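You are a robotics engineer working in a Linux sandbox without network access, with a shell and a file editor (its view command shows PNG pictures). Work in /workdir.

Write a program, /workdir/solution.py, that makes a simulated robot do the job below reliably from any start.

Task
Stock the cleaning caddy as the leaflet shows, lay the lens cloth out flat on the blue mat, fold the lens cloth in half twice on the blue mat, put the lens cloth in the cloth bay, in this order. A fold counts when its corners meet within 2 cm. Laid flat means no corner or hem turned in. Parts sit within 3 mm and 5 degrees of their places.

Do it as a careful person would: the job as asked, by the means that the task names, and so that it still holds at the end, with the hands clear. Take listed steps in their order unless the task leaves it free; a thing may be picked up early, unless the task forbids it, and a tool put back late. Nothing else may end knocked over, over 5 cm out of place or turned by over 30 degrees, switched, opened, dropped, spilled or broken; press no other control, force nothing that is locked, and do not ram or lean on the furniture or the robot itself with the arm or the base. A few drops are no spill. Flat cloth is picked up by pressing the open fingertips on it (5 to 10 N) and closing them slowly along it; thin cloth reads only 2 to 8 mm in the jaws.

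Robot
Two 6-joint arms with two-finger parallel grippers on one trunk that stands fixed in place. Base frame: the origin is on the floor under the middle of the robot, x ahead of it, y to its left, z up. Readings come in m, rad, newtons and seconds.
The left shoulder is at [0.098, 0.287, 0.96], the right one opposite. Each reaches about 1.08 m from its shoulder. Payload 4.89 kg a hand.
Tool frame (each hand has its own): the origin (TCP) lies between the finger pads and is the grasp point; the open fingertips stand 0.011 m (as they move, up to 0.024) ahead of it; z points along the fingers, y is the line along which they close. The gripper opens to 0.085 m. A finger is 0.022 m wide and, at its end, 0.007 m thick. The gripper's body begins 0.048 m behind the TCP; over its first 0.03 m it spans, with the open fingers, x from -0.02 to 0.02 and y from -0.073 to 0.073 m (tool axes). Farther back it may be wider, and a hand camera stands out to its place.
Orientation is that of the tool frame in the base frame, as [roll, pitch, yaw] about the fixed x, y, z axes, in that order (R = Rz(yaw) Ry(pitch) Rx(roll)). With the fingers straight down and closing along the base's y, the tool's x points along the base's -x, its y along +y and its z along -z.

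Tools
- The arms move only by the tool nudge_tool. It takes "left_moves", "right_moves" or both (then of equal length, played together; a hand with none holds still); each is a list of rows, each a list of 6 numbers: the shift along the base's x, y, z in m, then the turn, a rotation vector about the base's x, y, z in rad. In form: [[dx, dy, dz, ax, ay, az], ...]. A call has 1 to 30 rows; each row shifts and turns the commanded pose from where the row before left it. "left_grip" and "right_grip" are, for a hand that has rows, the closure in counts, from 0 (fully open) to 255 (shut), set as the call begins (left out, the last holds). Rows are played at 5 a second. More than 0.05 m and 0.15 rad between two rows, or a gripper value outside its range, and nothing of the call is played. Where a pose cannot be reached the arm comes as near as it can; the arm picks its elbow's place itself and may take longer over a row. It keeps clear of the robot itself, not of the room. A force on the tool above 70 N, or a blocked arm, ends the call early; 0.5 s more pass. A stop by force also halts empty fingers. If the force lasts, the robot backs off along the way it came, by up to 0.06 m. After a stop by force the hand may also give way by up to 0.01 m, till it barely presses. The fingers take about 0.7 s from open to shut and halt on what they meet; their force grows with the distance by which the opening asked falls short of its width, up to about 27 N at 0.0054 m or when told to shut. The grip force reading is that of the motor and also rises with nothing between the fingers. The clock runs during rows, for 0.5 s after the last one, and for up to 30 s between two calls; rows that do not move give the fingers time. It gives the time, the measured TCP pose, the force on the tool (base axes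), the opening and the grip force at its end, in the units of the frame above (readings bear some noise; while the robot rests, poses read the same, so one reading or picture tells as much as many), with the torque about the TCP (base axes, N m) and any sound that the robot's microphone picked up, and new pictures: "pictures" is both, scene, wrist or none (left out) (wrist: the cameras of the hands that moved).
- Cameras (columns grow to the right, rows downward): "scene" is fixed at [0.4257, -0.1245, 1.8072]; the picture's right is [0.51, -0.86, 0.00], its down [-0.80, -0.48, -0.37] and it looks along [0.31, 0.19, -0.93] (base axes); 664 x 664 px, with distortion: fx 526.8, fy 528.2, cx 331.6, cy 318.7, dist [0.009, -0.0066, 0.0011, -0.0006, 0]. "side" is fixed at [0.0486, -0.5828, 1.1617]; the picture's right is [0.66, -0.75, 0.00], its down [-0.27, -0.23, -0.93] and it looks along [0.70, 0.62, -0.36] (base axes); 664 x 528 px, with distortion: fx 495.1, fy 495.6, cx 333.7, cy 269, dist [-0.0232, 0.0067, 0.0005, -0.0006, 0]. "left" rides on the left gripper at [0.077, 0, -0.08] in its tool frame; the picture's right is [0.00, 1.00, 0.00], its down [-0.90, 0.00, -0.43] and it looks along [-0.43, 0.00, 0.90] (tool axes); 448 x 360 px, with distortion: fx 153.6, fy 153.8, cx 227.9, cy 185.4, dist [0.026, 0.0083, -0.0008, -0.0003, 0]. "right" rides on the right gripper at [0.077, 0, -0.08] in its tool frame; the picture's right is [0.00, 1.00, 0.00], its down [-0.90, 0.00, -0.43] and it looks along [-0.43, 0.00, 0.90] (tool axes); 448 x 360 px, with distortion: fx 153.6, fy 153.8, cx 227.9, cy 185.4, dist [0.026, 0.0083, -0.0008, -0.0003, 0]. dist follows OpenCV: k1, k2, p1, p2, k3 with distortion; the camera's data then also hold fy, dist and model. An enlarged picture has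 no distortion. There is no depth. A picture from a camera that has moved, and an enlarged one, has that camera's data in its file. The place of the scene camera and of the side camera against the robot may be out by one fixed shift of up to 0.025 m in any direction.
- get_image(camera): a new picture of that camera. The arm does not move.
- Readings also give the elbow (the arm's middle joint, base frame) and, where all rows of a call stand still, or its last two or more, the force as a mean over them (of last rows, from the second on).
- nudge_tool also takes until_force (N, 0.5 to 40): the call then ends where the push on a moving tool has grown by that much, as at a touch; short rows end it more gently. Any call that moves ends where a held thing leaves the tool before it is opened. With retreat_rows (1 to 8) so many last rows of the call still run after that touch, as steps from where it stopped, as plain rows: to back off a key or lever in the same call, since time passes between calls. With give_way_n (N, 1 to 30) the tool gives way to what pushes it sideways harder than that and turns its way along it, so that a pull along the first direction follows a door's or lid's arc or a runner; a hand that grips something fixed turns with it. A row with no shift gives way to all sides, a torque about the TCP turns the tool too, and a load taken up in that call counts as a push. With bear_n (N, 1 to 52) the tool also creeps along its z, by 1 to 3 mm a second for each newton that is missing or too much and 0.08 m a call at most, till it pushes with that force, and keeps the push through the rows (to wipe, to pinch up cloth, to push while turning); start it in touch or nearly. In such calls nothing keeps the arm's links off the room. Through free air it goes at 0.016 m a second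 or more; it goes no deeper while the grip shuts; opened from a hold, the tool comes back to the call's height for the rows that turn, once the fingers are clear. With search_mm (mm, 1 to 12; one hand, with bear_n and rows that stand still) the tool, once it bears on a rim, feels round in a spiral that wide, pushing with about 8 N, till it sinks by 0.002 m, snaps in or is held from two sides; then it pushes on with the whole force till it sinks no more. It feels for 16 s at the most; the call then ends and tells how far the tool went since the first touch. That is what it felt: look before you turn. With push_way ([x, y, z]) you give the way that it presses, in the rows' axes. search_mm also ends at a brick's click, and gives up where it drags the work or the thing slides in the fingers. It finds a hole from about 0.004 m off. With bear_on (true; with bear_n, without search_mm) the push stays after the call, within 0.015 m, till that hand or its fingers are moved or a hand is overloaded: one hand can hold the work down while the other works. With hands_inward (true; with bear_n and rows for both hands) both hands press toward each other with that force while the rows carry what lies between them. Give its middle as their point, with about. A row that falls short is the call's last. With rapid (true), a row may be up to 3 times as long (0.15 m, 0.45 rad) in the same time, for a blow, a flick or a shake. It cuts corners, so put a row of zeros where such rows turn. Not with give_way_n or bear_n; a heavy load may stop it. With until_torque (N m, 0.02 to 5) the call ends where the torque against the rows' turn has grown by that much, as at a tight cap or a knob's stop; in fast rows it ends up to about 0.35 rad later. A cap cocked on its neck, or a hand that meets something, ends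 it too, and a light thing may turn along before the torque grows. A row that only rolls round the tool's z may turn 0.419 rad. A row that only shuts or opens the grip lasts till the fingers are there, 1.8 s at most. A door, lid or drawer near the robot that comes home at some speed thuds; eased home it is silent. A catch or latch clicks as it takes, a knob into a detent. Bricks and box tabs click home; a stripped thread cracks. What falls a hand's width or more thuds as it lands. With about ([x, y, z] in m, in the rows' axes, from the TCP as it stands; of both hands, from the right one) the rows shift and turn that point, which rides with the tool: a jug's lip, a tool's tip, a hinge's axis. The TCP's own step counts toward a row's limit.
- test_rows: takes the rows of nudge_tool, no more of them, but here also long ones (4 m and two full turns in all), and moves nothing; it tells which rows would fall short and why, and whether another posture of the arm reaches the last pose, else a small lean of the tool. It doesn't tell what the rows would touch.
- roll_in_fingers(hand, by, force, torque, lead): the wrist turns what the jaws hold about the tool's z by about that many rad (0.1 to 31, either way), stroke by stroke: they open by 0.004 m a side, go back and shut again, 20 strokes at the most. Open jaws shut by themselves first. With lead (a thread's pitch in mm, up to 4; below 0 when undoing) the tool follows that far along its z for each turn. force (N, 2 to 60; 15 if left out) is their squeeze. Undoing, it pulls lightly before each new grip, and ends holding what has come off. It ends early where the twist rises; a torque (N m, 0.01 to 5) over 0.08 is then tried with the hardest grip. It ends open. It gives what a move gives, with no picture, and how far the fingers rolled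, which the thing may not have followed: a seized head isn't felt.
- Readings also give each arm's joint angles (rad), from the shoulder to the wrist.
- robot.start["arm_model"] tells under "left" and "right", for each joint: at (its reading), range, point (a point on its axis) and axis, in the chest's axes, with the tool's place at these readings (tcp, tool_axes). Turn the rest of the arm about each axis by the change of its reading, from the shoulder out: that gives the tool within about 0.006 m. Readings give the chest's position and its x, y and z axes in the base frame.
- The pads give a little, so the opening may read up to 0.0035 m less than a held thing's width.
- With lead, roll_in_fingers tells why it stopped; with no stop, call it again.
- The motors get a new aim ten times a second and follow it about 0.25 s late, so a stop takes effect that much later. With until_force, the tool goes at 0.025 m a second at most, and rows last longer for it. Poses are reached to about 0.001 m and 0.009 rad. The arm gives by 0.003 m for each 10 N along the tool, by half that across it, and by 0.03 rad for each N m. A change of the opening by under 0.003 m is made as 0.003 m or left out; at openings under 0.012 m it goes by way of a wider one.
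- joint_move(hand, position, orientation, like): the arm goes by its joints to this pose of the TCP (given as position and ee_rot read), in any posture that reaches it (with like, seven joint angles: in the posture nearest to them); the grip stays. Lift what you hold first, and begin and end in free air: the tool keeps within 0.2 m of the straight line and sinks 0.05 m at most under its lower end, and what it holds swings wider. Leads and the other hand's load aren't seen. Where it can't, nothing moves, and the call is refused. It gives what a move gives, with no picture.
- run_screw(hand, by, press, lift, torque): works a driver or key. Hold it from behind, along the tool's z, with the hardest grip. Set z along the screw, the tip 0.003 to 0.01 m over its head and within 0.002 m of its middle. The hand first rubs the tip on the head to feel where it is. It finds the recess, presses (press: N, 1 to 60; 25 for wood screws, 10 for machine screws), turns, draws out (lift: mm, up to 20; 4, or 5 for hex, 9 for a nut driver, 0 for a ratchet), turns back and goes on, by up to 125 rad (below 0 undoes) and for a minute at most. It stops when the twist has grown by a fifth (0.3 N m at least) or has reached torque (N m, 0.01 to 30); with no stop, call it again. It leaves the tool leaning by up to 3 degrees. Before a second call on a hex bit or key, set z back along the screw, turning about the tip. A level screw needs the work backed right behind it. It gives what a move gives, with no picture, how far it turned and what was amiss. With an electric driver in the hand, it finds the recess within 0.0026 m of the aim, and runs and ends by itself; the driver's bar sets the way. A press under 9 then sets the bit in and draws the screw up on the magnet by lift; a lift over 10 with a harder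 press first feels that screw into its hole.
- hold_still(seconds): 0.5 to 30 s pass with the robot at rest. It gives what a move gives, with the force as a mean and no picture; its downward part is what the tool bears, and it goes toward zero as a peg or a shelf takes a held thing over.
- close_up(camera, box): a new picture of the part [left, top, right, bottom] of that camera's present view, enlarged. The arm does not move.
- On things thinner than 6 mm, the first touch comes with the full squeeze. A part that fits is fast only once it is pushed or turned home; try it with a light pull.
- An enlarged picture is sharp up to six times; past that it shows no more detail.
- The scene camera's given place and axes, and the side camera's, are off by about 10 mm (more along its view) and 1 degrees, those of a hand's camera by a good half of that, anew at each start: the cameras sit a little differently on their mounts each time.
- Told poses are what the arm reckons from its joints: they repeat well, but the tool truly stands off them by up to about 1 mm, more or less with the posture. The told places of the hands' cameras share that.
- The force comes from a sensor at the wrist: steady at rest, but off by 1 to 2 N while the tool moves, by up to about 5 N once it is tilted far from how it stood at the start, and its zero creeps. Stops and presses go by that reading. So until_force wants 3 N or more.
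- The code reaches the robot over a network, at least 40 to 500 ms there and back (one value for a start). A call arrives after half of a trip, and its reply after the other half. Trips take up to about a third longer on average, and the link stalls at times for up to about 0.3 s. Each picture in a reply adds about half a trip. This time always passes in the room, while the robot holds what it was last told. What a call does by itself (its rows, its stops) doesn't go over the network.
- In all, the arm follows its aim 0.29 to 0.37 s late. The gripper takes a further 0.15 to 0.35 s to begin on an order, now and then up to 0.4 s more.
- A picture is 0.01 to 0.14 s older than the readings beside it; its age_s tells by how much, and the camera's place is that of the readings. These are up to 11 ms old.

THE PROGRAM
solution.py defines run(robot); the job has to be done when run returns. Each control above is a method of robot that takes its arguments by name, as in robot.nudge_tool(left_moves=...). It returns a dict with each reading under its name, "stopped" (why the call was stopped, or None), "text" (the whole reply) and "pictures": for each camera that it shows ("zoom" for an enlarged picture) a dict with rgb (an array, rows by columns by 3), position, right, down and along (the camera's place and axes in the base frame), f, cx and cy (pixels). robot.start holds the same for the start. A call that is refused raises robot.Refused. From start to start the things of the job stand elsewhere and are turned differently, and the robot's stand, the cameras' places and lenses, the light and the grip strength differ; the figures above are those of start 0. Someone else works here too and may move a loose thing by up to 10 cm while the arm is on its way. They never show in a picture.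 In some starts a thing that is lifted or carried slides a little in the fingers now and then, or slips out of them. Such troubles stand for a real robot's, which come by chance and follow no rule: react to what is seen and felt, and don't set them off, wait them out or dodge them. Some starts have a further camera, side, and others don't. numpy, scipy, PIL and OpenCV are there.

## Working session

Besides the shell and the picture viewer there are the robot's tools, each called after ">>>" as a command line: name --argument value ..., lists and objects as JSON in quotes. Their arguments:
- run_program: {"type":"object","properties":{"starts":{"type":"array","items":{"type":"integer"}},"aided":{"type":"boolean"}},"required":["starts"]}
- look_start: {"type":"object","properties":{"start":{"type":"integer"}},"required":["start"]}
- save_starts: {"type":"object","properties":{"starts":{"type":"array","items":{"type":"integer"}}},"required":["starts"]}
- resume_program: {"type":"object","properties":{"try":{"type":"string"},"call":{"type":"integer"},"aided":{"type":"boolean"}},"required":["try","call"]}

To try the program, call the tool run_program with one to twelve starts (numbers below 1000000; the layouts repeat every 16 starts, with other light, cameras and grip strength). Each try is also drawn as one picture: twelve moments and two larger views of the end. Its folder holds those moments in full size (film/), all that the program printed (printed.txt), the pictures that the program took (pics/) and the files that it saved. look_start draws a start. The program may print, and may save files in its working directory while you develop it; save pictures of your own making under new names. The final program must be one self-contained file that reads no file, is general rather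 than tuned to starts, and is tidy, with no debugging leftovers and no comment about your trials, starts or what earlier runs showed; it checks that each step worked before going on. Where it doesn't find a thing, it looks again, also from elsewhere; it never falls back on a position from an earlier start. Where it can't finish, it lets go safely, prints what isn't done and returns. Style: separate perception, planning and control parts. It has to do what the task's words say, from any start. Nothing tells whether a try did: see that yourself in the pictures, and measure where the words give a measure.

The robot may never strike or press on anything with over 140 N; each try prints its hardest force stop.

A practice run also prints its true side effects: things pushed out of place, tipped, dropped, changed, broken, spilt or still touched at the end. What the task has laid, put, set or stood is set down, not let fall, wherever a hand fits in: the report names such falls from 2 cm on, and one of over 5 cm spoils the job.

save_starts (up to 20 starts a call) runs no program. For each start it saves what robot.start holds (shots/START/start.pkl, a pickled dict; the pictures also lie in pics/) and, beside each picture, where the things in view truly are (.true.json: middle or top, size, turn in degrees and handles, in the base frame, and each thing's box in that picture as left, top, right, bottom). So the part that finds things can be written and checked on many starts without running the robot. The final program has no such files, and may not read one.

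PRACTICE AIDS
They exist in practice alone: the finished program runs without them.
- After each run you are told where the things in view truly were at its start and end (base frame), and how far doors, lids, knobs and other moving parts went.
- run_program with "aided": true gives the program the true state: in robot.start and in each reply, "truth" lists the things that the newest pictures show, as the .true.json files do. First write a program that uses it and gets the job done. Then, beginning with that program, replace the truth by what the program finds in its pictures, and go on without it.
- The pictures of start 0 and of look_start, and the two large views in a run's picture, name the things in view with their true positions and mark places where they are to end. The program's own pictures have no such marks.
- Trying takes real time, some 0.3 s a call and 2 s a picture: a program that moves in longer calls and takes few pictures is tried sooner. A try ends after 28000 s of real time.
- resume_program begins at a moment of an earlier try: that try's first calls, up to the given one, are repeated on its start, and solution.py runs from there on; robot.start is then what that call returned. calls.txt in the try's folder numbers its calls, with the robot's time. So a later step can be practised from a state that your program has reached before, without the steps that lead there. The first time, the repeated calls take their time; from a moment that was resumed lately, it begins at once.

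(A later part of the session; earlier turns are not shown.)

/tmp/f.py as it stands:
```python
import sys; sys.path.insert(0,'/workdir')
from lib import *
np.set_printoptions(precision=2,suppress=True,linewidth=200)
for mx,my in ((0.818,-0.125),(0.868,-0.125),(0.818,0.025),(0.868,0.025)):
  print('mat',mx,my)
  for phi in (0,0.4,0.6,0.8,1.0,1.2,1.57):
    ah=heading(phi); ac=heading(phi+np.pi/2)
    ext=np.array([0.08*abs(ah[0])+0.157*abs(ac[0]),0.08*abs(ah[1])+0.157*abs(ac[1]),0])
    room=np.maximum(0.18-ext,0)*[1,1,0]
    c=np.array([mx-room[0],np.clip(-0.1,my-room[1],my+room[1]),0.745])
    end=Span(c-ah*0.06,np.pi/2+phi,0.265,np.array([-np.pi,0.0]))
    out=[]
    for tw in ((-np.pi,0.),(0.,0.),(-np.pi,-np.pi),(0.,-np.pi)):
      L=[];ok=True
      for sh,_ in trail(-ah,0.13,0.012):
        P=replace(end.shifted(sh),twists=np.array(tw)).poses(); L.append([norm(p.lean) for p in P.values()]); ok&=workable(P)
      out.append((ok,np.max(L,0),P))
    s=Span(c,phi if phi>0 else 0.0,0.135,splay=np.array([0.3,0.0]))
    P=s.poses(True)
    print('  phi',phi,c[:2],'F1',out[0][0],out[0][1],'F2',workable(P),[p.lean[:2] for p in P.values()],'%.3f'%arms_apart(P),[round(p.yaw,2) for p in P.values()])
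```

```bash
cd /workdir && for f in 19 20 21 22; do echo "#### e$f"; cat dev/e$f.py | cut -c1-200; done | head -220
```

```text
#### e19
def level(bench): return bench.mat[3]+CLOTH_THICKNESS
NS=[0]
def look(b,bench,tag,z=None):
    b.park(); z=z or level(bench)
    c=find_cloth(b.view('scene'),z); v=b.view('scene',c.middle,0.26); c=find_cloth(v,z); cl(tag)
    K=c.outline[c.corners]; T=own()
    log('   spread %.3f'%c.spread,'chords',np.array([norm(s[0]-s[-1]) for s in c.sides]),'arcs',np.array([len(s)*c.STEP for s in c.sides]),'folds',len(c.folds),'err',np.array([norm((T-k)[:,:2]).min() 
    im=topview(v,bench.point(0,0),0.25).copy(); M=bench.point(0,0)
    for k in T: cv2.circle(im,(int((M[1]+.25-k[1])*1000),int((M[0]+.25-k[0])*1000)),4,(255,0,0),1)
    NS[0]+=1; cv2.imwrite('t%d%s.png'%(NS[0],tag),im[:,:,::-1]); return c
def follow(b,stops,twists=None,step=0.03,**k):
    P=[s.poses(twists=twists) for s in spans_along(stops)]
    r=b.move({h:[p[h] for p in P] for h in HANDS},step=step+0.005,**k)
    if r: log('   follow:',r)
    return r
def pinch(b,poses,w,force=7):
    b.move({h:[p.raised(0.003-tip_setback(w))] for h,p in poses.items()},{h:w for h in poses})
    b.stay(poses,5,bear_n=force,push_way=DOWN); b.stay(poses,2,{h:0 for h in poses},bear_n=force,push_way=DOWN); log('pinched',[(h,b.opening(h),round(norm(poses[h].lean),2)) for h in poses])
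def over(b,poses,w):
    r=b.move({h:[tips_at(h,p.tip+UP*0.13,p.yaw,p.lean),p.raised(0.04)] for h,p in poses.items()},{h:w for h in poses})
    if r: log('   over:',r)
def now(b): return Span.between(b.tip('left'),b.tip('right'))
def taut(b,s,most):
    n=int(min(30,(most-s.width)/0.003))
    if n>0: b.shift({h:s.outward(h)*0.0015*n for h in HANDS},n,until_force=4)
    w=now(b).width; log('taut %.3f'%w,[b.opening(h) for h in HANDS]); return replace(s,width=w-0.006)
def hang_lay(b,bench,s,end,sign,twists=None,length=0.28):
    s=replace(s,width=s.width-0.004); up=s.shifted(UP*0.1)
    top=Span(at(bench.point(-0.03,0),level(bench)+length+0.045),end.angle,s.width); top.middle[1]=end.middle[1]
    follow(b,[s,up,top],twists); top=taut(b,top,0.30); end=replace(end,width=top.width); d=sign*end.ahead
    flat=replace(end,tilt=0)
    follow(b,[top,flat.shifted(-d*(length+0.03)+UP*(length+0.03)),flat.shifted(-d*length+UP*(length-0.025)),end.shifted(-d*0.05+UP*0.04),end.shifted(-d*0.005+UP*0.02)],twists)
    return end
def down(b,s,z,twists=None):
    P={h:on_fingertips(p).raised(z) for h,p in s.poses(twists=twists).items()}; b.move({h:[p] for h,p in P.items()},step=0.01); return P
def rise(b,d=np.zeros(3)): b.move({h:[b.pose(h).shifted(d*0.01+UP*0.03),tips_at(h,b.tip(h)+UP*0.09,b.pose(h).yaw,b.pose(h).lean)] for h in HANDS},step=0.02)
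def heap(b,bench,tilt,ang):
    c=look(b,bench,'heap',bench.height+0.01)
    log('scene',[(c.outline[i][:2],round(c.notch(i),2),round(np.degrees(bearing(c.inward(i))))) for i in c.tips])
    bench.look_down('left',c.middle-[0.09,0.04,0]); v=b.view('left',c.middle,0.19); save('heapw',v); c=find_cloth(v,bench.height+0.012)
    log([(c.outline[i][:2],round(c.notch(i),2),round(np.degrees(bearing(c.inward(i))))) for i in c.tips])
    A,B=sorted(sorted(c.tips,key=c.notch)[-2:],key=lambda i:-c.outline[i][1])
    n=c.inward(A); P=at(c.outline[A]+0.012*n,bench.height+0.009); pl=tips_at('left',P,usable_yaw('left',P,bearing(-n)),level=True)
    n=c.inward(B); P=at(c.outline[B]+0.018*n,bench.height+0.0045); pr=on_fingertips(tips_at('right',P,arm_bearing('right',P)+0.25,level=True))
    log('A',pl.tip-own()[0],pl.yaw,'B',pr.tip-own()[1],pr.yaw,pr.lean)
    over(b,{'left':pl},0.055); b.move({'left':[pl]},step=0.03)
    for w in (0.035,0.015,0): b.jaws({'left':w})
    log('A',b.opening('left'))
    over(b,{'right':pr},0.05); pinch(b,{'right':pr},0.05)
    s=now(b); tw={h:b.pose(h).yaw-s.angle for h in HANDS}; s=replace(s,width=min(s.width,0.204))
    end=hang_lay(b,bench,s,Span(at([0.69,bench.mat[1]+0.0],level(bench)),np.pi/2+ang,0,-tilt),-1,tw)
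    down(b,end,0.006,tw); b.stay(HANDS,2,{h:0.035 for h in HANDS}); rise(b,-end.ahead)
def spots(c,side,inside,aside):
    out=[]
    for k,e in ((side[0],unit(side[-1]-side[0])),(side[-1],unit(side[0]-side[-1]))):
        n=np.cross(UP,unit(side[-1]-side[0]))
        p=c.edge(k+e*0.03+n*max(inside,0.02),-e)+e*aside
        out.append(c.edge(p,-n)+n*inside)
    return out
def spans_on(a,b): return [Span(at((a+b)/2,a[2]),np.pi/2+wrap(bearing(p-q)-np.pi/2),norm(a-b)) for p,q in ((a,b),(b,a))]
def best_span(a,b):
    def cost(s):
        P=s.poses(True); return sum(norm(p.lean) for p in P.values())+abs(s.angle-np.pi/2)*0.3+5*(not workable(P))
    return min(spans_on(a,b),key=cost)
def side_toward(c,d): return max(c.sides,key=lambda s:s.mean(0)@d)
def hem_round(b,bench,c,d,sign,style,m):
    w=0.045; s=best_span(*spots(c,side_toward(c,d),w/2+m,0.014)); P={h:on_fingertips(p) for h,p in s.poses(True).items()}; log('span',s)
    over(b,P,w); pinch(b,P,w)
    tilt={'a':0.26,'b':-0.5,'c':0,'d':-0.5,'e':-0.9,'f':0.6}[style]
    end=hang_lay(b,bench,now(b),Span(at(bench.point(sign*0.10,0),level(bench)),np.pi/2,0,sign*tilt),sign); d=sign*end.ahead
    if style in 'ac':
        down(b,end,0.001); b.stay(HANDS,4,bear_n=4,push_way=DOWN); b.stay(HANDS,5,{h:0.085 if style=='a' else w for h in HANDS},bear_n=4,push_way=DOWN)
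        if style=='a': b.shift({h:d*0.03 for h in HANDS},5,bear_n=4,push_way=DOWN)
    else:
        down(b,end,0.018 if style=='d' else 0.005); b.stay(HANDS,2,{h:0.03 for h in HANDS})
    rise(b,d)
def smooth(b,bench,c,d,dist,inside=0.007,force=3):
    s=best_span(*spots(c,side_toward(c,d),inside,0.016)); d=s.ahead*np.sign(s.ahead@d); s=replace(s,tilt=0.2*np.sign(s.ahead@d))
    e=replace(s.shifted(d*dist),width=s.width+0.006); lean={h:p.lean for h,p in e.poses().items()}
    P={h:on_fingertips(tips_at(h,s.tip(h),p.yaw,p.lean)) for h,p in e.poses().items()}
    over(b,P,0); b.move({h:[p.raised(0.003)] for h,p in P.items()},step=0.02); b.stay(HANDS,3,bear_n=force,push_way=DOWN)
    b.shift({h:e.tip(h)-s.tip(h) for h in HANDS},6,bear_n=force,push_way=DOWN); log('smoothed',[(b.force(h),round(norm(P[h].lean),2)) for h in HANDS]); rise(b)
def run(robot):
    robot=Spy(robot); b=Body(robot); bench=Bench(b); n=int(os.getcwd().split('start')[-1]); X=np.array([1.,0,0]); Y=np.array([0,1.,0])
    sign,style,m,tilt=VAR[n]; log(VAR[n])
    try:
        bench.measure(); heap(b,bench,tilt,0.0); c=look(b,bench,'r1')
        hem_round(b,bench,c,Y,sign,style,m); c=look(b,bench,'r2'+style)
        smooth(b,bench,c,sign*X,0.04); c=look(b,bench,'s')
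        hem_round(b,bench,c,-X,sign,style,m); c=look(b,bench,'r3')
        smooth(b,bench,c,sign*X,0.04); c=look(b,bench,'s')
    finally: dump(bench)
VAR={14:(-1,'a',.002,.6),30:(-1,'b',.006,.6),46:(-1,'c',.006,.6),62:(-1,'d',.006,.3),78:(-1,'e',.006,.3),94:(-1,'f',-.008,.9),
     2:(1,'b',.006,.6),18:(1,'d',.002,.6),34:(1,'e',.002,.9),1:(1,'b',-.008,.3),17:(-1,'b',.002,.9),33:(1,'c',.002,.6)}
#### e20
def wpic(b,h,tag):
    NS[0]+=1; save('w%d%s'%(NS[0],tag),b.view(h,b.tip(h),0.05))
def slide(b,bench,shift,force):
    A,B=own()[:2]; P=at(A+0.58*(B-A)+[-0.035,0,0],0.757); p=tips_at('left',P,0.0,level=True)
    over(b,{'left':p},0.085); b.move({'left':[p.raised(-0.008)]},step=0.02); b.stay(['left'],5,bear_n=force,push_way=DOWN); log('slide z',b.tip('left'),b.force('left'))
    b.shift({'left':shift},14,bear_n=force,push_way=DOWN); log('slid',b.tip('left'),b.force('left')); b.move({'left':[b.pose('left').raised(0.05)]})
def squeeze(b,h,K,n,depth,z,w,press=0):
    P=at(K+heading(n)*(depth-0.011),z); yaw=min((usable_yaw(h,P,n+k) for k in (0,np.pi)),key=lambda y:abs(y+SIDE[h]*1.2))
    p=on_fingertips(tips_at(h,P,yaw,level=True)); over(b,{h:p},w); b.move({h:[p.raised(0.003-tip_setback(w) if press else 0)]},step=0.02); wpic(b,h,'open')
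    if press:
        b.stay([h],4,bear_n=press,push_way=DOWN); b.stay([h],2,{h:0},bear_n=press,push_way=DOWN)
    else:
        for u in (w-0.02,w-0.04,0):
            if u==0 or u>0.012: b.jaws({h:u})
    b.move({h:[b.pose(h).raised(0.025)]},step=0.02); wpic(b,h,'up'); log('squeezed',h,b.opening(h),'yaw',yaw,'lean',norm(p.lean)); return yaw-n
def whip(b,s,tw,mode):
    if mode=='shake':
        for _ in range(2): b.play({h:[[0.06,0,0,0,0,0],[-0.12,0,0,0,0,0],[0.12,0,0,0,0,0],[-0.06,0,0,0,0,0]] for h in HANDS},rapid=True)
    if mode=='bounce':
        b.play({h:[[0,0,0.1,0,0,0],[0]*6,[0,0,-0.1,0,0,0],[0]*6]*2 for h in HANDS},rapid=True)
    if mode=='tilt':
        w=s.width; T={h:s.middle+SIDE[h]*w/2*(heading(s.angle)*np.cos(0.9)+UP*np.sin(0.9))+UP*0.04 for h in HANDS}; P=s.poses(twists=tw)
        b.move({h:[tips_at(h,T[h],P[h].yaw,leaning(s.outward(h),0.5)),P[h]] for h in HANDS},step=0.03)
def lay2(b,bench,yaws,width,end,sign,mode='',length=0.29,most=0.31):
    s=now(b); tw0={h:b.pose(h).yaw-s.angle for h in HANDS}; tw={h:yaws[h]-end.angle for h in HANDS}
    top=Span(at([bench.mat[0]-0.03,end.middle[1]],level(bench)+length+0.045),end.angle,width); stops=spans_along([s,s.shifted(UP*0.08),top]); N=len(stops)
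    P=[x.poses(twists={h:tw0[h]+(tw[h]-tw0[h])*(k+1)/N for h in HANDS}) for k,x in enumerate(stops)]; log(b.move({h:[p[h] for p in P] for h in HANDS},step=0.035,until_force=None) if 0 else b.move({h:[
    top=taut(b,top,most); whip(b,top,tw,mode); end=replace(end,width=top.width); d=sign*end.ahead; flat=replace(end,tilt=0)
    follow(b,[top,flat.shifted(-d*(length+0.03)+UP*(length+0.03)),flat.shifted(-d*length+UP*(length-0.025)),end.shifted(-d*0.05+UP*0.04),end.shifted(-d*0.005+UP*0.02)],tw)
    down(b,end,0.004,tw); wpic(b,'left','down'); b.stay(HANDS,2,{h:0.03 for h in HANDS}); rise(b,d*2)
def edge_round(b,bench,c,kind,inner,tilt):
    C=own(); K=C[[0,3]]; w=0.045; e=unit((K[1]-K[0])*[1,1,0]); n=np.cross(e,UP); n*=np.sign(n@(C.mean(0)-K[0])); z=level(bench)
    s=best_span(at(K[0]+e*0.014+n*(inner-w/2),z),at(K[1]-e*0.014+n*(inner-w/2),z)); P={h:on_fingertips(p) for h,p in s.poses(True).items()}
    over(b,P,w); pinch(b,P,w); wpic(b,'left','edge'); b.move({h:[b.pose(h).raised(0.03)] for h in HANDS},step=0.02); wpic(b,'left','edgeup'); wpic(b,'right','edgeup'); log([b.opening(h) for h in HANDS
    lay2(b,bench,{'left':-np.pi/2,'right':np.pi/2},now(b).width-0.004,Span(at(bench.point(-0.125,0),z),np.pi/2,0,-tilt),-1)
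def run(robot):
    robot=Spy(robot); b=Body(robot); bench=Bench(b); n=int(os.getcwd().split('start')[-1]); M=TRUTH['blue mat']['top']; bench.mat=np.array([M[0],M[1],0,M[2]])
    force,second,par,mode,inner,tilt=VAR[n]; log(VAR[n]); b.park(); look(b,bench,'heap'); fl=0.740
    if force: slide(b,bench,[-0.03,-0.25,0],force); look(b,bench,'slid'); fl=0.742
    C=own(); rot=bearing(C[1]-C[0])-np.radians(-91.3); end=Span(at([0.69,bench.mat[1]],level(bench)),np.pi/2,0,-0.8)
    if second=='D':
        r=squeeze(b,'right',C[3],np.radians(72)+rot,0.018,C[3][2]+par,0.055); l=squeeze(b,'left',C[0],np.radians(-124)+rot,0.022,C[0][2]-0.007,0.055)
        yaws={'left':usable_yaw('left',end.middle,l-0.785),'right':usable_yaw('right',end.middle,r+0.785)}; width=0.2
    else:
        l=squeeze(b,'left',C[0],np.radians(-124)+rot,0.022,C[0][2]-0.007,0.055)
        if second=='B': r=squeeze(b,'right',C[1],np.pi+rot,par,fl,0.032,3); width=0.2
        else: r=squeeze(b,'right',C[1],np.pi+rot+0.6,0.026,fl+0.0045,0.05,7); width=0.2
        yaws={'left':b.pose('left').yaw+0.7,'right':b.pose('right').yaw-(0.7 if second=='B' else 0)}
    log('yaws',yaws); lay2(b,bench,yaws,width,end,-1,mode); c=look(b,bench,'r1'+second)
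    edge_round(b,bench,c,'par',inner,tilt); look(b,bench,'r2')
VAR={14:(0,'B',.009,'',.037,.5),30:(0,'B',.013,'tilt',.030,.5),46:(6,'B',.011,'shake',.022,.5),62:(3,'B',.015,'bounce',.015,.5),
     78:(6,'D',-.002,'',.037,.8),94:(9,'D',-.006,'shake',.030,.8),110:(4,'D',-.010,'',.022,.8),126:(6,'D',-.004,'bounce',.030,.2),
     142:(0,'b',0,'tilt',.030,.8),158:(0,'b',0,'shake',.022,.8),174:(0,'b',0,'bounce',.037,.2),190:(6,'b',0,'tilt',.026,.5)}
#### e21
def face(b,A,n,th,depth,dz,w=0.024):
    e=heading(n+np.pi/4); M=A+heading(n-np.pi/4)*0.010+e*depth+UP*dz
    p=tips_at('left',M,usable_yaw('left',M,bearing(e)+np.pi/2),leaning(-e,th),level=False); back=p.shifted(-e*0.025)
    b.move({'left':[back.raised(0.12),back.raised(0.02)]},{'left':w}); b.move({'left':[back,p]},step=0.012,rest=1); wpic(b,'left','open'); log('force',b.force('left'),'tip',b.tip('left')-A,p.lean,p.ya
    b.jaws({'left':0}); return p
def sq(b,A,n,th,depth,dz,w):
    P=A+heading(n)*(depth-0.011)+UP*dz; p=tips_at('left',P,usable_yaw('left',P,n),leaning(heading(n-np.pi/2),th),level=True)
    over(b,{'left':p},w); b.move({'left':[p]},step=0.02); wpic(b,'left','open')
    for u in (w-0.02,w-0.04,0):
        if u==0 or u>0.012: b.jaws({'left':u})
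    return p
def run(robot):
    b,bench,n=setup(robot); kind,th,depth,dz,w=VAR[n]; log(VAR[n]); b.view('scene'); cl('heap'); C=own(); A=C[0]
    rot=bearing(C[3]-C[0])-np.radians(-81.5); nn=np.radians(-124)+rot; P0=at(A+[-0.08,-0.12,0],0.745)
    p=(face if kind=='f' else sq)(b,A,nn,th,depth,dz,w); log('opening',b.opening('left'))
    b.move({'left':[p.raised(0.03)]},step=0.02); wpic(b,'left','up'); cl('up'); log('opening',b.opening('left'))
    def at_(d,k):
        T=p.tip+d
        if kind=='f': return tips_at('left',T,max(p.yaw-k*np.pi,-2.9),leaning([0,1,0],th))
        return tips_at('left',T,p.yaw,leaning([-1,0,0],k*0.9))
    log(b.move({'left':[at_([-0.05,0,0.06],0.4),at_([-0.10,0,0.04],0.8),at_([-0.14,0,0.01],1)]},step=0.02)); peek(b,'back',P0)
    log(b.move({'left':[at_([-0.20,-0.03,0.01],1),at_([-0.22,-0.12,0.01],1)]},step=0.02)); peek(b,'drag',P0); log('opening',b.opening('left'))
VAR={14:('f',.8,.012,0,.024),30:('f',.8,.008,0,.024),46:('f',.8,.016,0,.024),62:('f',.8,.020,.002,.024),78:('f',.5,.012,0,.03),94:('f',.5,.016,.002,.03),
     0:('f',.8,.013,0,.024),9:('f',.8,.013,0,.024),110:('s',0,.022,-.003,.055),126:('s',0,.016,-.005,.04),142:('s',0,.016,-.003,.04),158:('s',.4,.018,-.003,.04)}
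#### e22
PAR={}
def cors(cs,views):
    T=own(); log('[%d %.0f] corners'%(CLOCK[1],CLOCK[0]))
    for c in cs:
        j=norm(T-c.point).argmin(); log('    ',c.point,'in %.0f ang %.0f notch %.2f side %d'%(np.degrees(c.inward),np.degrees(c.angle),c.notch,c.side),c.unfolded[:2],'ABCD'[j],np.round((c.point-T[j])*
def lay(b,bench,turns,way,tilt,bounce,z=0.004):
    s=span_now(b); L=0.29; yaws=np.array([b.pose(h).yaw+turns[h] for h in HANDS])
    end=Span(at(bench.point(way*0.128,0),level(bench)),np.pi/2,0.25,yaws-np.pi/2,way*tilt); d=way*end.ahead; log('yaws',yaws)
    top=replace(end,tilt=0,middle=at(bench.point(-0.08,0),level(bench)+L+0.045),width=max(min(s.width,0.262),0.245))
    log(follow(b,[s,replace(s.shifted(UP*0.08),width=min(s.width,top.width)),top])); top=draw_taut(b,top,0.305); end=replace(end,width=top.width); flat=replace(end,tilt=0)
    if bounce: b.play({h:[[0,0,0.07,0,0,0],[0]*6,[0,0,-0.07,0,0,0],[0]*6]*2 for h in HANDS},rapid=True)
    log(follow(b,[top,flat.shifted(-d*(L+0.02)+UP*(L+0.03)),flat.shifted(-d*L+UP*(L-0.025)),end.shifted(-d*0.05+UP*0.04),end.shifted(-d*0.005+UP*0.02)]))
    P={h:on_fingertips(p).raised(z) for h,p in end.poses().items()}; log(b.move({h:[p] for h,p in P.items()},step=0.01),[(p.yaw,norm(p.lean)) for p in P.values()],[b.opening(h) for h in HANDS])
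    b.stay(HANDS,2,{h:0.035 for h in HANDS}); rise(b,d*2)
def run(robot):
    b,bench,n=setup(robot); way,long,bounce,dA,dB,d2,w2,t2=VAR[n]; log(VAR[n]); PAR.update(depth={'left':dA,'right':dB},drop={'left':0.002,'right':0.005})
    try:
        bench.measure(); log(bench.mat); b.park(); c=look_at_cloth(bench)
        cs=sight_corners(bench,'left',c.middle,0.19); A=max(cs,key=lambda k:min(k.notch,1)+50*k.point[2])
        a=min(sight_corners(bench,'left',A.point,0.05),key=lambda k:norm(k.point-A.point)); a=replace(A,point=a.point,inward=a.inward)
        tl=corner_turn('left',a,1) if way>0 else wrap(corner_turn('left',a,-1)); log('turn',tl)
        if not take_raised_corner(bench,'left',a,tl): return
        p=b.pose('left'); u=a.unfolded; T=at(p.tip,a.point[2])
        log(b.move({'left':[tips_at('left',T+u*k+UP*h,p.yaw,leaning(u,t)) for k,h,t in ((0.4,0.06,0.35),(0.8,0.04,0.7),(1.15,0.012,0.9))]},step=0.02)); peek(b,'back',T+[-0.08,-0.12,0])
        c=look_at_cloth(bench); H=b.tip('left'); cs=[c.corner(i) for i in c.tips]; cors(cs,None)
        def fit(k): return min(k.notch,1)-abs(norm(k.point-H)-0.26)*15
        B=max(cs,key=fit); B=max(sight_corners(bench,'right',B.point,0.07),key=fit)
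        tr=corner_turn('right',B,1) if way>0 else wrap(corner_turn('right',B,-1)); tr=tr if long else wrap(tr); log('turn',tr)
        if not take_raised_corner(bench,'right',B,tr): return
        lay(b,bench,{'left':tl,'right':tr},way,0 if way>0 else 0.8,bounce); c=look(b,bench,'r1')
        side=side_toward(c,np.array([-1.,0,0])); ks={}; P={}
        for h,k in zip(HANDS,sorted((side[0],side[-1]),key=lambda p:-p[1])):
            k=min(sight_corners(bench,h,k,0.05),key=lambda q:norm(q.point-k)); ks[h]=k=replace(k,point=at(k.point,bench.floor(k.point)+CLOTH_THICKNESS),notch=0); P[h]=corner_grip(h,k,d2,corner_turn(h,
        come_over(b,P,w2); ok=pinch(b,P,w2,5); log('pinch',[b.opening(h) for h in HANDS]); b.move({h:[P[h].raised(0.025)] for h in HANDS},step=0.015); wpic(b,'left','flat'); log([b.opening(h) for h in
        if not all(holds(b,h) for h in HANDS): return
        lay(b,bench,{h:corner_turn(h,ks[h],-1) for h in HANDS},-1,t2,0); look(b,bench,'r2')
    finally: dump(bench)
VAR={14:(1,1,0,.016,.016,.020,.024,.3),30:(1,1,1,.016,.016,.024,.03,.8),46:(1,0,0,.016,.018,.030,.035,.3),62:(1,1,0,.019,.018,.024,.024,.0),
     1:(1,1,0,.016,.016,.030,.03,.8),2:(1,1,0,.016,.016,.024,.03,.3),11:(1,0,1,.019,.014,.020,.03,.8),12:(1,1,0,.019,.016,.024,.035,.5),
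     78:(-1,0,0,.016,.016,.030,.035,.5),94:(-1,0,1,.014,.016,.016,.03,.5),17:(-1,0,0,.019,.018,.024,.024,.8),18:(-1,0,0,.016,.014,.036,.04,.5)}
```

```bash
cd /workdir && for f in e12 e13 e14 e15 e16 e23 e24 cc; do echo "#### $f"; cat dev/$f.py | cut -c1-260; done | head -220
```

```text
#### e12
def run(robot):
    b=Bot(robot); v=variant(); M=np.array(b.truth['blue mat']['top'])
    lay(b,M,-1,*grabAB(b),'1',shake=v%2)
    y,sep,out=grabend(b,1,'perp',0.04); lay(b,M,1,y,sep,'2',0.04,out if v%2 else None)
    style,w,press=[('par',.04,1),('par',.04,0),('perp',.04,1),('perp',.04,0),('diag',.04,1),('tip',.04,1),('par',.05,1),('perp',.05,1)][v%8]
    y,sep,out=grabend(b,-1,style,w); lay(b,M,-1,y,sep,'3',w,out if press else None)
#### e13
def run(robot):
    b=Bot(robot); v=variant(); M=np.array(b.truth['blue mat']['top'])
    lay(b,M,-1,*grabAB(b),'1',shake=1)
    m,back,tilt,w2=[(.008,0,0,.04),(.008,.02,0,.06),(.008,.02,.26,.085),(.014,.02,.26,.085),(.002,0,.26,.085),(.014,.03,0,.085),(.002,0,0,.04),(.008,0,.26,.085)][v%8]
    for k,s in enumerate((1,-1,1)):
        tag=str(k+2); y,sep=grabpar(b,s,0.04,m,tag=tag); laypar(b,M,s,y,sep,tag,w2,back,tilt)
#### e14
def run(robot):
    b=Bot(robot); S=b.pic('scene'); robot.start['pictures']={'scene':S,'side':b.pic('side')}; M=np.array(b.truth['blue mat']['top']); cl(b)
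    C=own(b); Lh=C[np.argsort(-C[:,1])[:2]].mean(0); Rh=C[np.argsort(C[:,1])[:2]].mean(0); u=unit((Lh-Rh)*[1,1,0]); t=az(u)-np.pi/2
    fold(b,Lh-u*0.016,Rh+u*0.016,{'left':-np.pi/2+t,'right':np.pi/2+t},np.pi/2,[M[0]-0.09,M[1]],[-1,0,0],0.13,'f1',w=0.05)
    park(b); top(b,'top1')
    C=own(b); F=C.mean(0); N=np.array([M[0]-0.11,F[1],0.742]); N[0]=F[0]-0.146
    fold(b,N+[0.014,0,0],F-[0.014,0,0],{'left':0,'right':np.pi-0.01},np.pi/2,[M[0]-0.09,M[1]],[-1,0,0],0.13,'f2',w=0.05)
    park(b); top(b,'top2')
#### e15
def test(b,poses):
    r=b.r.test_rows(**{h+'_moves':[[*map(float,p+[0,0,0.1]-b.pos(h)),*map(float,logR(R@b.R(h).T))],[0,0,-0.1,0,0,0]] for h,(p,R) in poses.items()})
    return r['text'][:260].replace('\n',' ')
def run(robot):
    b=Bot(robot); park(b)
    for cy in (-0.125,0.025):
      m=np.array([0.82,cy,0.745])
      for sep in (0.10,0.12,0.14):
        for t in (0,0.15,0.3):
            print('LR',cy,sep,t,test(b,{h:lean(h,m+[0,SIGN[h]*sep/2,0],-SIGN[h]*np.pi/2,t,[0,SIGN[h],0]) for h in SIGN}))
      for sep in (0.12,0.2,0.26):
        for t in (0,0.3,0.5):
          for far in SIGN:
            print('NF',cy,sep,t,far,test(b,{h:(tp(h,m+[sep/2,0,0],0,level=True) if h==far else lean(h,m-[sep/2,0,0],0,t,[-1,0,0])) for h in SIGN}))
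#### e16
DN=[0,0,-1]; ZC=0.7445
def touch_pose(h,P,yaw,z,lean=(0,0,0)):
    p=tips_at(h,at(P,z),yaw,lean,level=True); return p.raised(0.011*np.sin(norm(p.lean)))
def pinch(b,G,w,force=7):
    b.move({h:[touch_pose(h,P,y,ZC+0.07,l),touch_pose(h,P,y,ZC+0.003-tip_setback(w),l)] for h,(P,y,l) in G.items()},{h:w for h in G})
    b.stay(G,5,bear_n=force,push_way=DN); b.stay(G,2,{h:0 for h in G},bear_n=force,push_way=DN); log('pinched',[(h,b.opening(h)) for h in G])
def taut(b,most,F=4):
    d=b.tip('left')-b.tip('right'); u=unit(d); n=int(min(30,(most-norm(d))/0.003))
    if n>0: b.shift({h:u*SIDE[h]*0.0015*n for h in HANDS},n,until_force=F)
    s=norm(b.tip('left')-b.tip('right')); log('taut',s); return s
def pair(mid,a,sep,rel,lean=None,extra=np.zeros(3)):
    return {h:tips_at(h,np.array(mid)+SIDE[h]*heading(a)*sep/2,a+rel[h],(lean or {}).get(h,np.zeros(3))+extra) for h in HANDS}
def go(b,pairs,**k): return b.move({h:[p[h] for p in pairs] for h in HANDS},**k)
def run(robot):
    robot=Spy(robot); b=Body(robot); b.mounts['side']=np.zeros(6); b.first_views['side']=b.view('side'); M=np.array(TRUTH['blue mat']['top']); cl()
    C=own(); Lh=C[3]+0.149*unit(C[0]-C[3]); Rh=C[2]+0.149*unit(C[1]-C[2]); u=unit((Lh-Rh)*[1,1,0]); a=bearing(u); Z=np.zeros(3)
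    rel={'left':-np.pi,'right':0}
    pinch(b,{'left':(Lh-u*0.016,a+rel['left'],Z),'right':(Rh+u*0.016,a+rel['right'],Z)},0.05)
    m=(b.tip('left')+b.tip('right'))/2; sep=norm(b.tip('left')-b.tip('right'))-0.003; L=0.13; H=0.742+L+0.03
    go(b,[pair(at(m,H),a,sep,rel)],step=0.02); sep=taut(b,sep+0.03)-0.005
    ln={'left':leaning([-1,0,0],0.35)}; d=np.array([0,-1.,0]); E=np.array([0.79,M[1]-0.07,0.742]); S=E-d*(L+0.03)
    go(b,[pair(at(m+(S-m)*k,H),a+(np.pi-a)*k,sep,rel,{'left':ln['left']*k}) for k in np.linspace(0.1,1,12)],step=0.03); a=np.pi
    go(b,[pair(p,a,sep,rel,ln) for p in (S+d*0.03+UP*(L-0.035),E-d*0.035+UP*0.03)],step=0.02)
    go(b,[pair(E+UP*0.014,a,sep,rel,ln,leaning(d,0.3))],step=0.012,spin=0.08)
    b.stay(HANDS,2,{h:0.03 for h in HANDS})
    b.move({h:[b.pose(h).shifted(d*0.02+UP*0.02),b.pose(h).shifted(d*0.02+UP*0.1)] for h in HANDS},step=0.02)
    log(b.park(['left'])); log(robot.text[:300]); log(b.park(['right'])); top(b,'top1',M)
    C=own(); F=C.mean(0); Rr=np.array([F[0],F[1]-0.143,0.742]); a=np.pi/2
    pinch(b,{'left':(F-[0,0.02,0],a+rel['left'],Z),'right':(Rr+[0,0.016,0],a+rel['right'],Z)},0.05); wz(b,'f2a')
    m=(b.tip('left')+b.tip('right'))/2; sep=norm(b.tip('left')-b.tip('right'))-0.003; H=0.742+L+0.015
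    go(b,[pair(at(m,H),a,sep,rel)],step=0.02); sep=taut(b,sep+0.03)-0.005
    d=np.array([-1.,0,0]); E=np.array([M[0]-0.07,M[1],0.742]); S=E-d*(L+0.03)
    go(b,[pair(p,a,sep,rel) for p in (at(S,H),S+d*0.03+UP*(L-0.035),E-d*0.035+UP*0.03)],step=0.02)
    go(b,[pair(E+UP*0.014,a,sep,rel,None,leaning(d,0.3))],step=0.012,spin=0.08)
    b.stay(HANDS,2,{h:0.035 for h in HANDS})
    b.move({h:[b.pose(h).shifted(d*0.02+UP*0.02),b.pose(h).shifted(d*0.02+UP*0.1)] for h in HANDS},step=0.02)
    log(b.park()); top(b,'top2',M)
    C=own(); F=C.mean(0); P=np.array([F[0]-0.145+0.035,F[1]-0.07,0.742]); log(P)
    pinch(b,{'right':(P,np.pi/2,Z)},0.05); wz(b,'g','right')
    B=TRUTH['cloth bay']; E=np.array(B['top']); t=np.radians(B['yaw']); d=heading(t-np.pi/2); yaw=t; H=0.744+0.15
    log(b.move({'right':[tips_at('right',at(b.tip('right'),H+0.04),np.pi/2)]},step=0.02)); save('hang',b.view('side',b.tip('right')-UP*0.07,0.12)); cl('hang')
    d=-d; E=E+d*0.045; S=E-d*0.11
    log(b.move({'right':[tips_at('right',p,yaw) for p in (at(S,H+0.04),at(S,0.744+0.115),E-d*0.03+UP*0.04,E+UP*0.014)]},step=0.02))
    b.stay(['right'],2,{'right':0.035}); b.move({'right':[b.pose('right').raised(0.08)]},step=0.02); b.park(); top(b,'top3',E)
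#### e23
X=np.array([1.,0,0]); Y=np.array([0,1.,0])
def r1(b,bench):
    b.park(); c=look_at_cloth(bench)
    cs=sight_corners(bench,'left',c.middle,0.19); A=max(cs,key=lambda k:min(k.notch,1)+50*k.point[2])
    a=min(sight_corners(bench,'left',A.point,0.05),key=lambda k:norm(k.point-A.point)); a=replace(A,point=a.point,inward=a.inward); tl=corner_turn('left',a,1)
    if not take_raised_corner(bench,'left',a,tl): return
    p=b.pose('left'); u=a.unfolded; T=at(p.tip,a.point[2])
    log(b.move({'left':[tips_at('left',T+u*k+UP*h,p.yaw,leaning(u,t)) for k,h,t in ((0.4,0.06,0.35),(0.8,0.04,0.7),(1.15,0.012,0.9))]},step=0.02))
    if not holds(b,'left'): return
    c=look_at_cloth(bench); H=b.tip('left'); cs=[c.corner(i) for i in c.tips]
    def fit(k): return min(k.notch,1)-abs(norm(k.point-H)-0.26)*15
    B=max(cs,key=fit); B=max(sight_corners(bench,'right',B.point,0.07),key=fit); tr=corner_turn('right',B,1)
    if not take_raised_corner(bench,'right',B,tr): return
    s=span_now(b); L=0.29; yaws=np.array([b.pose('left').yaw+tl,b.pose('right').yaw+tr])
    end=Span(at(bench.point(0.128,0),level(bench)),np.pi/2,0.25,yaws-np.pi/2)
    top=replace(end,middle=at(bench.point(-0.12,0),level(bench)+L+0.04),width=0.255)
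    if follow(b,[s,replace(s.shifted(UP*0.08),width=min(s.width,top.width)),top]): return
    top=draw_taut(b,top,0.30)
    return lay_span(b,top,replace(end,width=top.width),X,L,0.004)
def mid(side): return side[len(side)//2]
def fold_two(b,bench,a,c,w,F,x,L,tilt,h):
    s=best_span(at(a,level(bench)),at(c,level(bench))); P={k:on_fingertips(p) for k,p in s.poses(True).items()}; log('span',s,workable(P))
    come_over(b,P,w); pinch(b,P,w,F); log('pinch',[b.opening(k) for k in HANDS])
    s=span_now(b); s=replace(s,width=s.width-0.003); top=replace(s.shifted(UP*(L+0.03)),angle=np.pi/2); log(follow(b,[s,s.shifted(UP*(L+0.02)),top],0.025)); top=draw_taut(b,top,s.width+0.025)
    return lay_span(b,top,replace(top,middle=at(bench.point(x,0),level(bench)),tilt=-tilt),-X,L,h)
def run(robot):
    b,bench,n=setup(robot); depth,drop,t1,f2,w2,F2,cy,ins=VAR[n]; log(VAR[n]); PAR.update(depth=depth,drop={'left':drop,'right':drop+0.002})
    try:
        bench.measure()
        if not r1(b,bench): return
        c=look(b,bench,'r1'); l,r=mid(side_toward(c,Y)),mid(side_toward(c,-Y)); u=unit(l-r)
        fold_two(b,bench,l-u*0.016,r+u*0.016,0.05,7,-0.12,0.13,t1,0.012); c=look(b,bench,'f1',level(bench)+0.004)
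        u=unit(side_toward(c,Y).mean(0)-side_toward(c,-Y).mean(0)); m=(side_toward(c,Y).mean(0)+side_toward(c,-Y).mean(0))/2
        e=side_toward(c,X); e=unit(e[0]-e[-1]); v=np.cross(e,UP); v*=np.sign(v[0]); near,far=c.edge(m,-v),c.edge(m,v); log(near,far)
        if f2=='two': fold_two(b,bench,near+v*0.018,far-v*0.038,w2,F2,-0.08,0.13,t1,0.014)
        else:
            P=at(near+f2*(far-near),level(bench)+0.002); p=on_fingertips(tips_at('right',P,bearing(v),level=True)); come_over(b,{'right':p},w2); pinch(b,{'right':p},w2,F2); log('pinch',b.opening('right'))
            b.move({'right':[tips_at('right',P+UP*0.16,p.yaw)]},step=0.02); log(lay_by_hand(b,'right',at(bench.point(-0.08,0),level(bench)),np.pi/2,-X,0.13,0.016,t1),b.opening('right')); let_go(b,['right'],-X)
        c=look(b,bench,'f2',level(bench)+0.008); side=side_toward(c,-X); v=np.cross(UP,unit(side[-1]-side[0])); K=c.edge(c.middle,-v); fl=bench.mat[3]; yaw=bearing(v)+np.pi/2
        if cy=='face':
            w=0.04; th=0.7; M=at(K+v*(ins+w/2*np.cos(th)),fl+(w/2+0.007)*np.sin(th)+0.0005); p=tips_at('right',M,yaw,leaning(-v,th)); q=p.shifted(-v*(ins+0.015))
            come_over(b,{'right':q},w); b.move({'right':[q,p]},step=0.01,rest=1); log(b.force('right')); b.jaws({'right':0.02}); b.jaws({'right':0})
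        else:
            w=0.036; p=tips_at('right',at(K+v*ins,fl+0.004),yaw); come_over(b,{'right':p},w); pinch(b,{'right':p},w,4)
        log('carry',b.opening('right')); T=b.tip('right'); b.move({'right':[tips_at('right',T+v*0.04+UP*0.07,yaw),tips_at('right',T+v*0.08+UP*0.19,yaw)]},step=0.02); wpic(b,'right','hang',0.1)
        Bay=TRUTH['cloth bay']; E=np.array(Bay['top']); t=wrap(np.radians(Bay['yaw']),np.pi/4); d=-heading(t)
        log(lay_by_hand(b,'right',E+d*0.058,t+np.pi/2,d,0.135,0.02,0.25),b.opening('right'),b.force('right')); b.stay(['right'],2,{'right':0.03}); b.move({'right':[b.pose('right').raised(0.08)]},step=0.02); look(b,bench,'bay',0.752,E)
    finally: dump(bench)
VAR={14:(.019,.004,.3,.5,.05,7,'face',.008),30:(.019,.004,.6,.5,.07,10,'face',.015),62:(.019,.005,.0,'two',.05,7,'sq',.010),78:(.021,.004,.3,.4,.06,10,'sq',.006),
     1:(.019,.004,.3,'two',.06,10,'face',.008),17:(.019,.005,.6,.55,.06,7,'sq',.010),33:(.021,.003,.3,.5,.04,10,'face',.004),
     2:(.019,.004,.6,'two',.06,7,'face',.012),18:(.019,.004,.3,.5,.06,10,'sq',.014),12:(.019,.004,.3,.45,.05,10,'face',.012),28:(.021,.005,.6,'two',.05,10,'sq',.008),11:(.019,.005,.3,.6,.05,7,'face',.008)}
#### e24
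def run(robot):
    b,bench,n=setup(robot); dB,dropB,rot,t1,inset,splay,w2,F2,t2,cy,ins,hh=VAR[n]; log(VAR[n]); PAR.update(depth={'left':0.019,'right':dB},drop={'left':0.0035,'right':dropB})
    try:
        bench.measure()
        if not r1(b,bench,rot): return
        c=look(b,bench,'r1'); f1(b,bench,c,0.02,t1); c=look(b,bench,'f1',level(bench)+0.002)
        s=f2_span(c,inset,splay); s=replace(s,middle=at(s.middle,level(bench)))
        crease(b,bench,s,w2,F2,at(bench.point(-0.045,-0.05),level(bench)),np.pi,-Y,0.13,t2,0.014,True)
        c=look(b,bench,'f2',level(bench)+0.008); side=side_toward(c,-Y); v=np.cross(UP,unit(side[-1]-side[0])); K=c.edge(side.mean(0),-v); fl=bench.mat[3]; yaw=bearing(v)-np.pi/2
        if cy=='face':
            w=0.04; th=0.7; M=at(K+v*(ins+w/2*np.cos(th)),fl+(w/2+0.007)*np.sin(th)+0.0005); p=tips_at('right',M,yaw,leaning(-v,th)); q=p.shifted(-v*(ins+0.015))
            come_over(b,{'right':q},w); b.move({'right':[q,p]},step=0.01,rest=1); log(b.force('right')); b.jaws({'right':0.02}); b.jaws({'right':0})
        else:
            w=0.05; th=0; p=tips_at('right',at(K+v*0.02,fl+ins),yaw); come_over(b,{'right':p},w); b.move({'right':[p]},step=0.01,rest=1); log(b.force('right')); b.jaws({'right':0.02}); b.jaws({'right':0})
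        log('carry',b.opening('right')); T=b.tip('right'); Bay=TRUTH['cloth bay']; E=np.array(Bay['top']); t=wrap(np.radians(Bay['yaw']),np.pi/4); d=-heading(t+np.pi/2); rim=E[2]+0.026
        def P(back,z,k=1): return tips_at('right',at(E-d*back,z),t,leaning(d,k*th))
        b.move({'right':[tips_at('right',T+UP*0.015-v*0.01,yaw,leaning(-v,th)),P(0.20,fl+0.035),P(0.125,rim+hh)]},step=0.015); peek(b,'up',at(E-d*0.15,0.75),0.2)
        b.move({'right':[P(0.04,rim+hh)]},step=0.015); wpic(b,'right','rim',0.1)
        log(b.move({'right':[P(-0.04,rim+0.01,0.4),P(-0.068,E[2]+0.018,0)]},step=0.012),b.opening('right'),b.force('right'))
        b.stay(['right'],2,{'right':0.025}); b.move({'right':[b.pose('right').raised(0.08)]},step=0.02); look(b,bench,'bay',0.752,E)
    finally: dump(bench)
VAR={14:(.019,.005,0,0,.004,.2,.05,7,0,'face',.008,.025),30:(.017,.006,0,0,.004,.35,.05,7,.3,'face',.008,.045),46:(.019,.005,.3,0,.007,.2,.05,7,0,'sq',.006,.025),62:(.021,.005,.3,.3,.007,.35,.06,7,.3,'sq',.010,.045),
     78:(.019,.007,0,.3,.002,.2,.04,7,0,'face',.014,.07),94:(.017,.005,.3,0,.004,.2,.06,10,.3,'sq',.010,.07),110:(.021,.006,.5,0,.004,.0,.05,7,0,'face',.014,.045),126:(.019,.006,.5,.3,.0,.0,.05,10,.3,'sq',.014,.025),
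     142:(.017,.007,0,0,.004,.35,.04,7,0,'face',.004,.025),158:(.019,.006,.3,0,.007,.2,.07,7,.3,'face',.012,.045),174:(.021,.005,0,0,.020,.1,.06,20,0,'sq',.008,.045),190:(.019,.004,.3,.3,.004,.2,.05,5,0,'sq',.006,.045)}
#### cc
X=np.array([1.,0,0]); Y=np.array([0,1.,0])
def r1(b,bench,rot=0.0):
    b.park(); c=look_at_cloth(bench)
    cs=sight_corners(bench,'left',c.middle,0.19); A=max(cs,key=lambda k:min(k.notch,1)+50*k.point[2])
    a=min(sight_corners(bench,'left',A.point,0.05),key=lambda k:norm(k.point-A.point)); a=replace(A,point=at(a.point,(a.point[2]+A.point[2])/2),inward=a.inward); tl=corner_turn('left',a,1)
    if not take_raised_corner(bench,'left',a,tl): return
    p=b.pose('left'); u=a.unfolded; T=at(p.tip,a.point[2])
    log(b.move({'left':[tips_at('left',T+u*k+UP*h,p.yaw,leaning(u,t)) for k,h,t in ((0.4,0.06,0.35),(0.8,0.04,0.7),(1.15,0.012,0.9))]},step=0.02))
    if not holds(b,'left'): return
    c=look_at_cloth(bench); H=b.tip('left'); cs=[c.corner(i) for i in c.tips]
    def fit(k): return min(k.notch,1)-abs(norm(k.point-H)-0.22)*10
    B=max(cs,key=fit); B=max(sight_corners(bench,'right',B.point,0.07) or sight_corners(bench,'right',B.point,0.1),key=fit); tr=corner_turn('right',B,1)
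    if not take_raised_corner(bench,'right',replace(B,inward=B.inward-B.side*rot),tr): return
    s=span_now(b); L=0.29; yaws=np.array([b.pose('left').yaw+tl,b.pose('right').yaw+tr])
    end=Span(at(bench.point(0.128,0),level(bench)),np.pi/2,0.25,yaws-np.pi/2)
    top=replace(end,middle=at(bench.point(-0.12,0),level(bench)+L+0.04),width=0.255)
    if follow(b,[s,replace(s.shifted(UP*0.08),width=min(s.width,top.width)),top]): return
    top=draw_taut(b,top,0.30)
    return lay_span(b,top,replace(end,width=top.width),X,L,0.004)
def crease(b,bench,s,w,F,goal,angle,d,L,tilt,h,pics=False):
    P={k:on_fingertips(p) for k,p in s.poses(True).items()}; log('span',s.middle,'%.2f %.3f'%(s.angle,s.width),workable(P),[p.lean[:2] for p in P.values()])
    come_over(b,P,w)
    if pics: b.move({k:[p.raised(0.004)] for k,p in P.items()},step=0.02,rest=1); wpic(b,'left','on')
    pinch(b,P,w,F); log('pinch',[b.opening(k) for k in HANDS])
    if pics: wpic(b,'left','shut')
    n=span_now(b); s=replace(n,width=n.width-0.003,splay=s.splay); top=replace(s.shifted(UP*(L+0.03)),angle=angle); log(follow(b,[s,s.shifted(UP*(L+0.02)),top],0.025)); top=draw_taut(b,top,s.width+0.025)
    cl('hang')
    return lay_span(b,top,replace(top,middle=goal,tilt=tilt*np.sign(top.ahead@d)),d,L,h)
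def f1(b,bench,c,tilt=0,h=0.012,bias=0.0):
    P=[]
    for d in (Y,-Y):
        s=side_toward(c,d); near,far=sorted((s[0],s[-1]),key=lambda p:p[0]); e=unit(far-near); n=np.cross(UP,e); n*=np.sign(n@d)
        P.append(c.edge(near+e*(max(norm(far-near)/2,0.147)+bias)-n*0.03,n)-n*0.016)
    return crease(b,bench,best_span(*P),0.05,7,at(bench.point(-0.025,-0.15),level(bench)),np.pi-0.06,-Y,0.13,tilt,h)
def f2_span(c,inset,splay,far_in=0.018):
    m=(side_toward(c,X).mean(0)+side_toward(c,-X).mean(0))/2
    e=side_toward(c,-Y); e=unit(e[len(e)//6]-e[-len(e)//6]); v=np.cross(e,UP); v*=-np.sign(v[1]); near,far=c.edge(m,-v),c.edge(m,v); log(near,far)
    return replace(Span.between(near+v*(inset+0.011*np.cos(splay)),far-v*far_in),splay=np.array([splay,0.0]))
def regrip(b,bench,c,th,ins,w,inl=0.014,inr=0.018):
    side=side_toward(c,-X); k=len(side)//6; u=unit(side[k]-side[-k]); u*=np.sign(u[1]); v=np.cross(u,UP); fl=bench.mat[3]
    m=c.edge(side.mean(0),-v); K=[c.edge(m+v*0.02,u)-u*inl,c.edge(m+v*0.02,-u)+u*inr]; K=[c.edge(k,-v) for k in K]
    M=[at(k+v*(ins+w/2*np.cos(th)),fl+(w/2+0.007)*np.sin(th)+0.0005) for k in K]; s=replace(Span.between(*M),tilt=-th); P=s.poses(); Q={h:p.shifted(-v*(ins+0.015)) for h,p in P.items()}
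    log('regrip',K,workable(P),[p.lean for p in P.values()])
    come_over(b,Q,w); b.move({h:[Q[h],P[h]] for h in HANDS},step=0.01,rest=1); log([b.force(h) for h in HANDS]); wpic(b,'left','scoop')
    b.jaws(dict.fromkeys(HANDS,w/2)); b.jaws(dict.fromkeys(HANDS,0)); log('carry',[b.opening(h) for h in HANDS]); wpic(b,'left','held')
    return replace(span_now(b),tilt=-th),v
```

```bash
cd /workdir && nproc; for b in 026 027 028; do echo "== $b"; for d in runs/${b}_start*; do echo -n "$(basename $d) $(head -1 $d/log.txt | cut -c1-60) :: "; grep -A1 -h '^pinch \[' $d/log.txt | tail -2 | tr '\n' ' ' | cut -c1-120; echo; done; done; ls runs/027_start14
```

```text
2
== 026
026_start0 ('f', 0.8, 0.013, 0, 0.024) :: 
026_start110    [28 42] stopped: stopped in row 3 (left hand): the held t :: 
026_start126 ('s', 0, 0.016, -0.005, 0.04) :: 
026_start14 ('f', 0.8, 0.012, 0, 0.024) :: 
026_start142 ('s', 0, 0.016, -0.003, 0.04) :: 
026_start158 ('s', 0.4, 0.018, -0.003, 0.04) :: 
026_start30 ('f', 0.8, 0.008, 0, 0.024) :: 
026_start46    [28 50] stopped: stopped in row 2 (left hand): the held t :: 
026_start62    [20 29] stopped: stopped in row 3 (left hand): the held t :: 
026_start78    [28 40] stopped: stopped in row 2 (left hand): the held t :: 
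026_start9 ('f', 0.8, 0.013, 0, 0.024) :: 
026_start94 ('f', 0.5, 0.016, 0.002, 0.03) :: 
== 027
027_start1 (1, 1, 0, 0.016, 0.016, 0.03, 0.03, 0.8) :: pinch [0.0011, 0.0027] [0.0, 0.0023] 

027_start11 (1, 0, 1, 0.019, 0.014, 0.02, 0.03, 0.8) :: 
027_start12 (1, 1, 0, 0.019, 0.016, 0.024, 0.035, 0.5) :: 
027_start14 (1, 1, 0, 0.016, 0.016, 0.02, 0.024, 0.3) :: 
027_start17    [20 29] stopped: stopped in row 4 (left hand): the held t :: 
027_start18 (-1, 0, 0, 0.016, 0.014, 0.036, 0.04, 0.5) :: 
027_start2 (1, 1, 0, 0.016, 0.016, 0.024, 0.03, 0.3) :: pinch [0.0016, 0.0023] [0.0, 0.0023] 

027_start30 (1, 1, 1, 0.016, 0.016, 0.024, 0.03, 0.8) :: pinch [0.0008, 0.0027] [0.0005, 0.0027] 

027_start46    [28 50] stopped: stopped in row 2 (left hand): the held t :: 
027_start62 (1, 1, 0, 0.019, 0.018, 0.024, 0.024, 0.0) :: pinch [0.0, 0.002] [0.0, 0.002] 

027_start78 (-1, 0, 0, 0.016, 0.016, 0.03, 0.035, 0.5) :: pinch [0.0025, 0.0022] [0.0025, 0.0014] 

027_start94 (-1, 0, 1, 0.014, 0.016, 0.016, 0.03, 0.5) :: pinch [0.0016, 0.002] [0.0016, 0.002] 

== 028
028_start1 (0.019, 0.004, 0.3, 'two', 0.06, 10, 'face', 0.008) :: pinch [0.0027, 0.0034] None 

028_start11 (0.019, 0.005, 0.3, 0.6, 0.05, 7, 'face', 0.008) :: 
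028_start12 (0.019, 0.004, 0.3, 0.45, 0.05, 10, 'face', 0.012) :: pinch [0.0023, 0.0023] None 

028_start14 (0.019, 0.004, 0.3, 0.5, 0.05, 7, 'face', 0.008) :: pinch [0.0026, 0.0051] None 

028_start17 (0.019, 0.005, 0.6, 0.55, 0.06, 7, 'sq', 0.01) :: pinch [0.0024, 0.0024] None 

028_start18 (0.019, 0.004, 0.3, 0.5, 0.06, 10, 'sq', 0.014) :: pinch [0.0049, 0.0032] None 

028_start2 (0.019, 0.004, 0.6, 'two', 0.06, 7, 'face', 0.012) :: pinch [0.0048, 0.0055] None 

028_start28 (0.021, 0.005, 0.6, 'two', 0.05, 10, 'sq', 0.008) :: 
028_start30    [26 39] stopped: stopped in row 6 (left hand): the force  :: pinch [0.0027, 0.0025] None 

028_start33 (0.021, 0.003, 0.3, 0.5, 0.04, 10, 'face', 0.004) :: pinch [0.0024, 0.0024] None 

028_start62 (0.019, 0.005, 0.0, 'two', 0.05, 7, 'sq', 0.01) :: pinch [0.0044, 0.0103] None 

028_start78    [24 33] stopped: stopped in row 4 (left hand): the held t :: pinch [0.0029, 0.0043] None 

calls.txt
film
film.png
log.txt
pics
printed.txt
solution.py
t3back.png
t6r1.png
views.pkl
w1open.png
w2up.png
w4open.png
w5up.png
```

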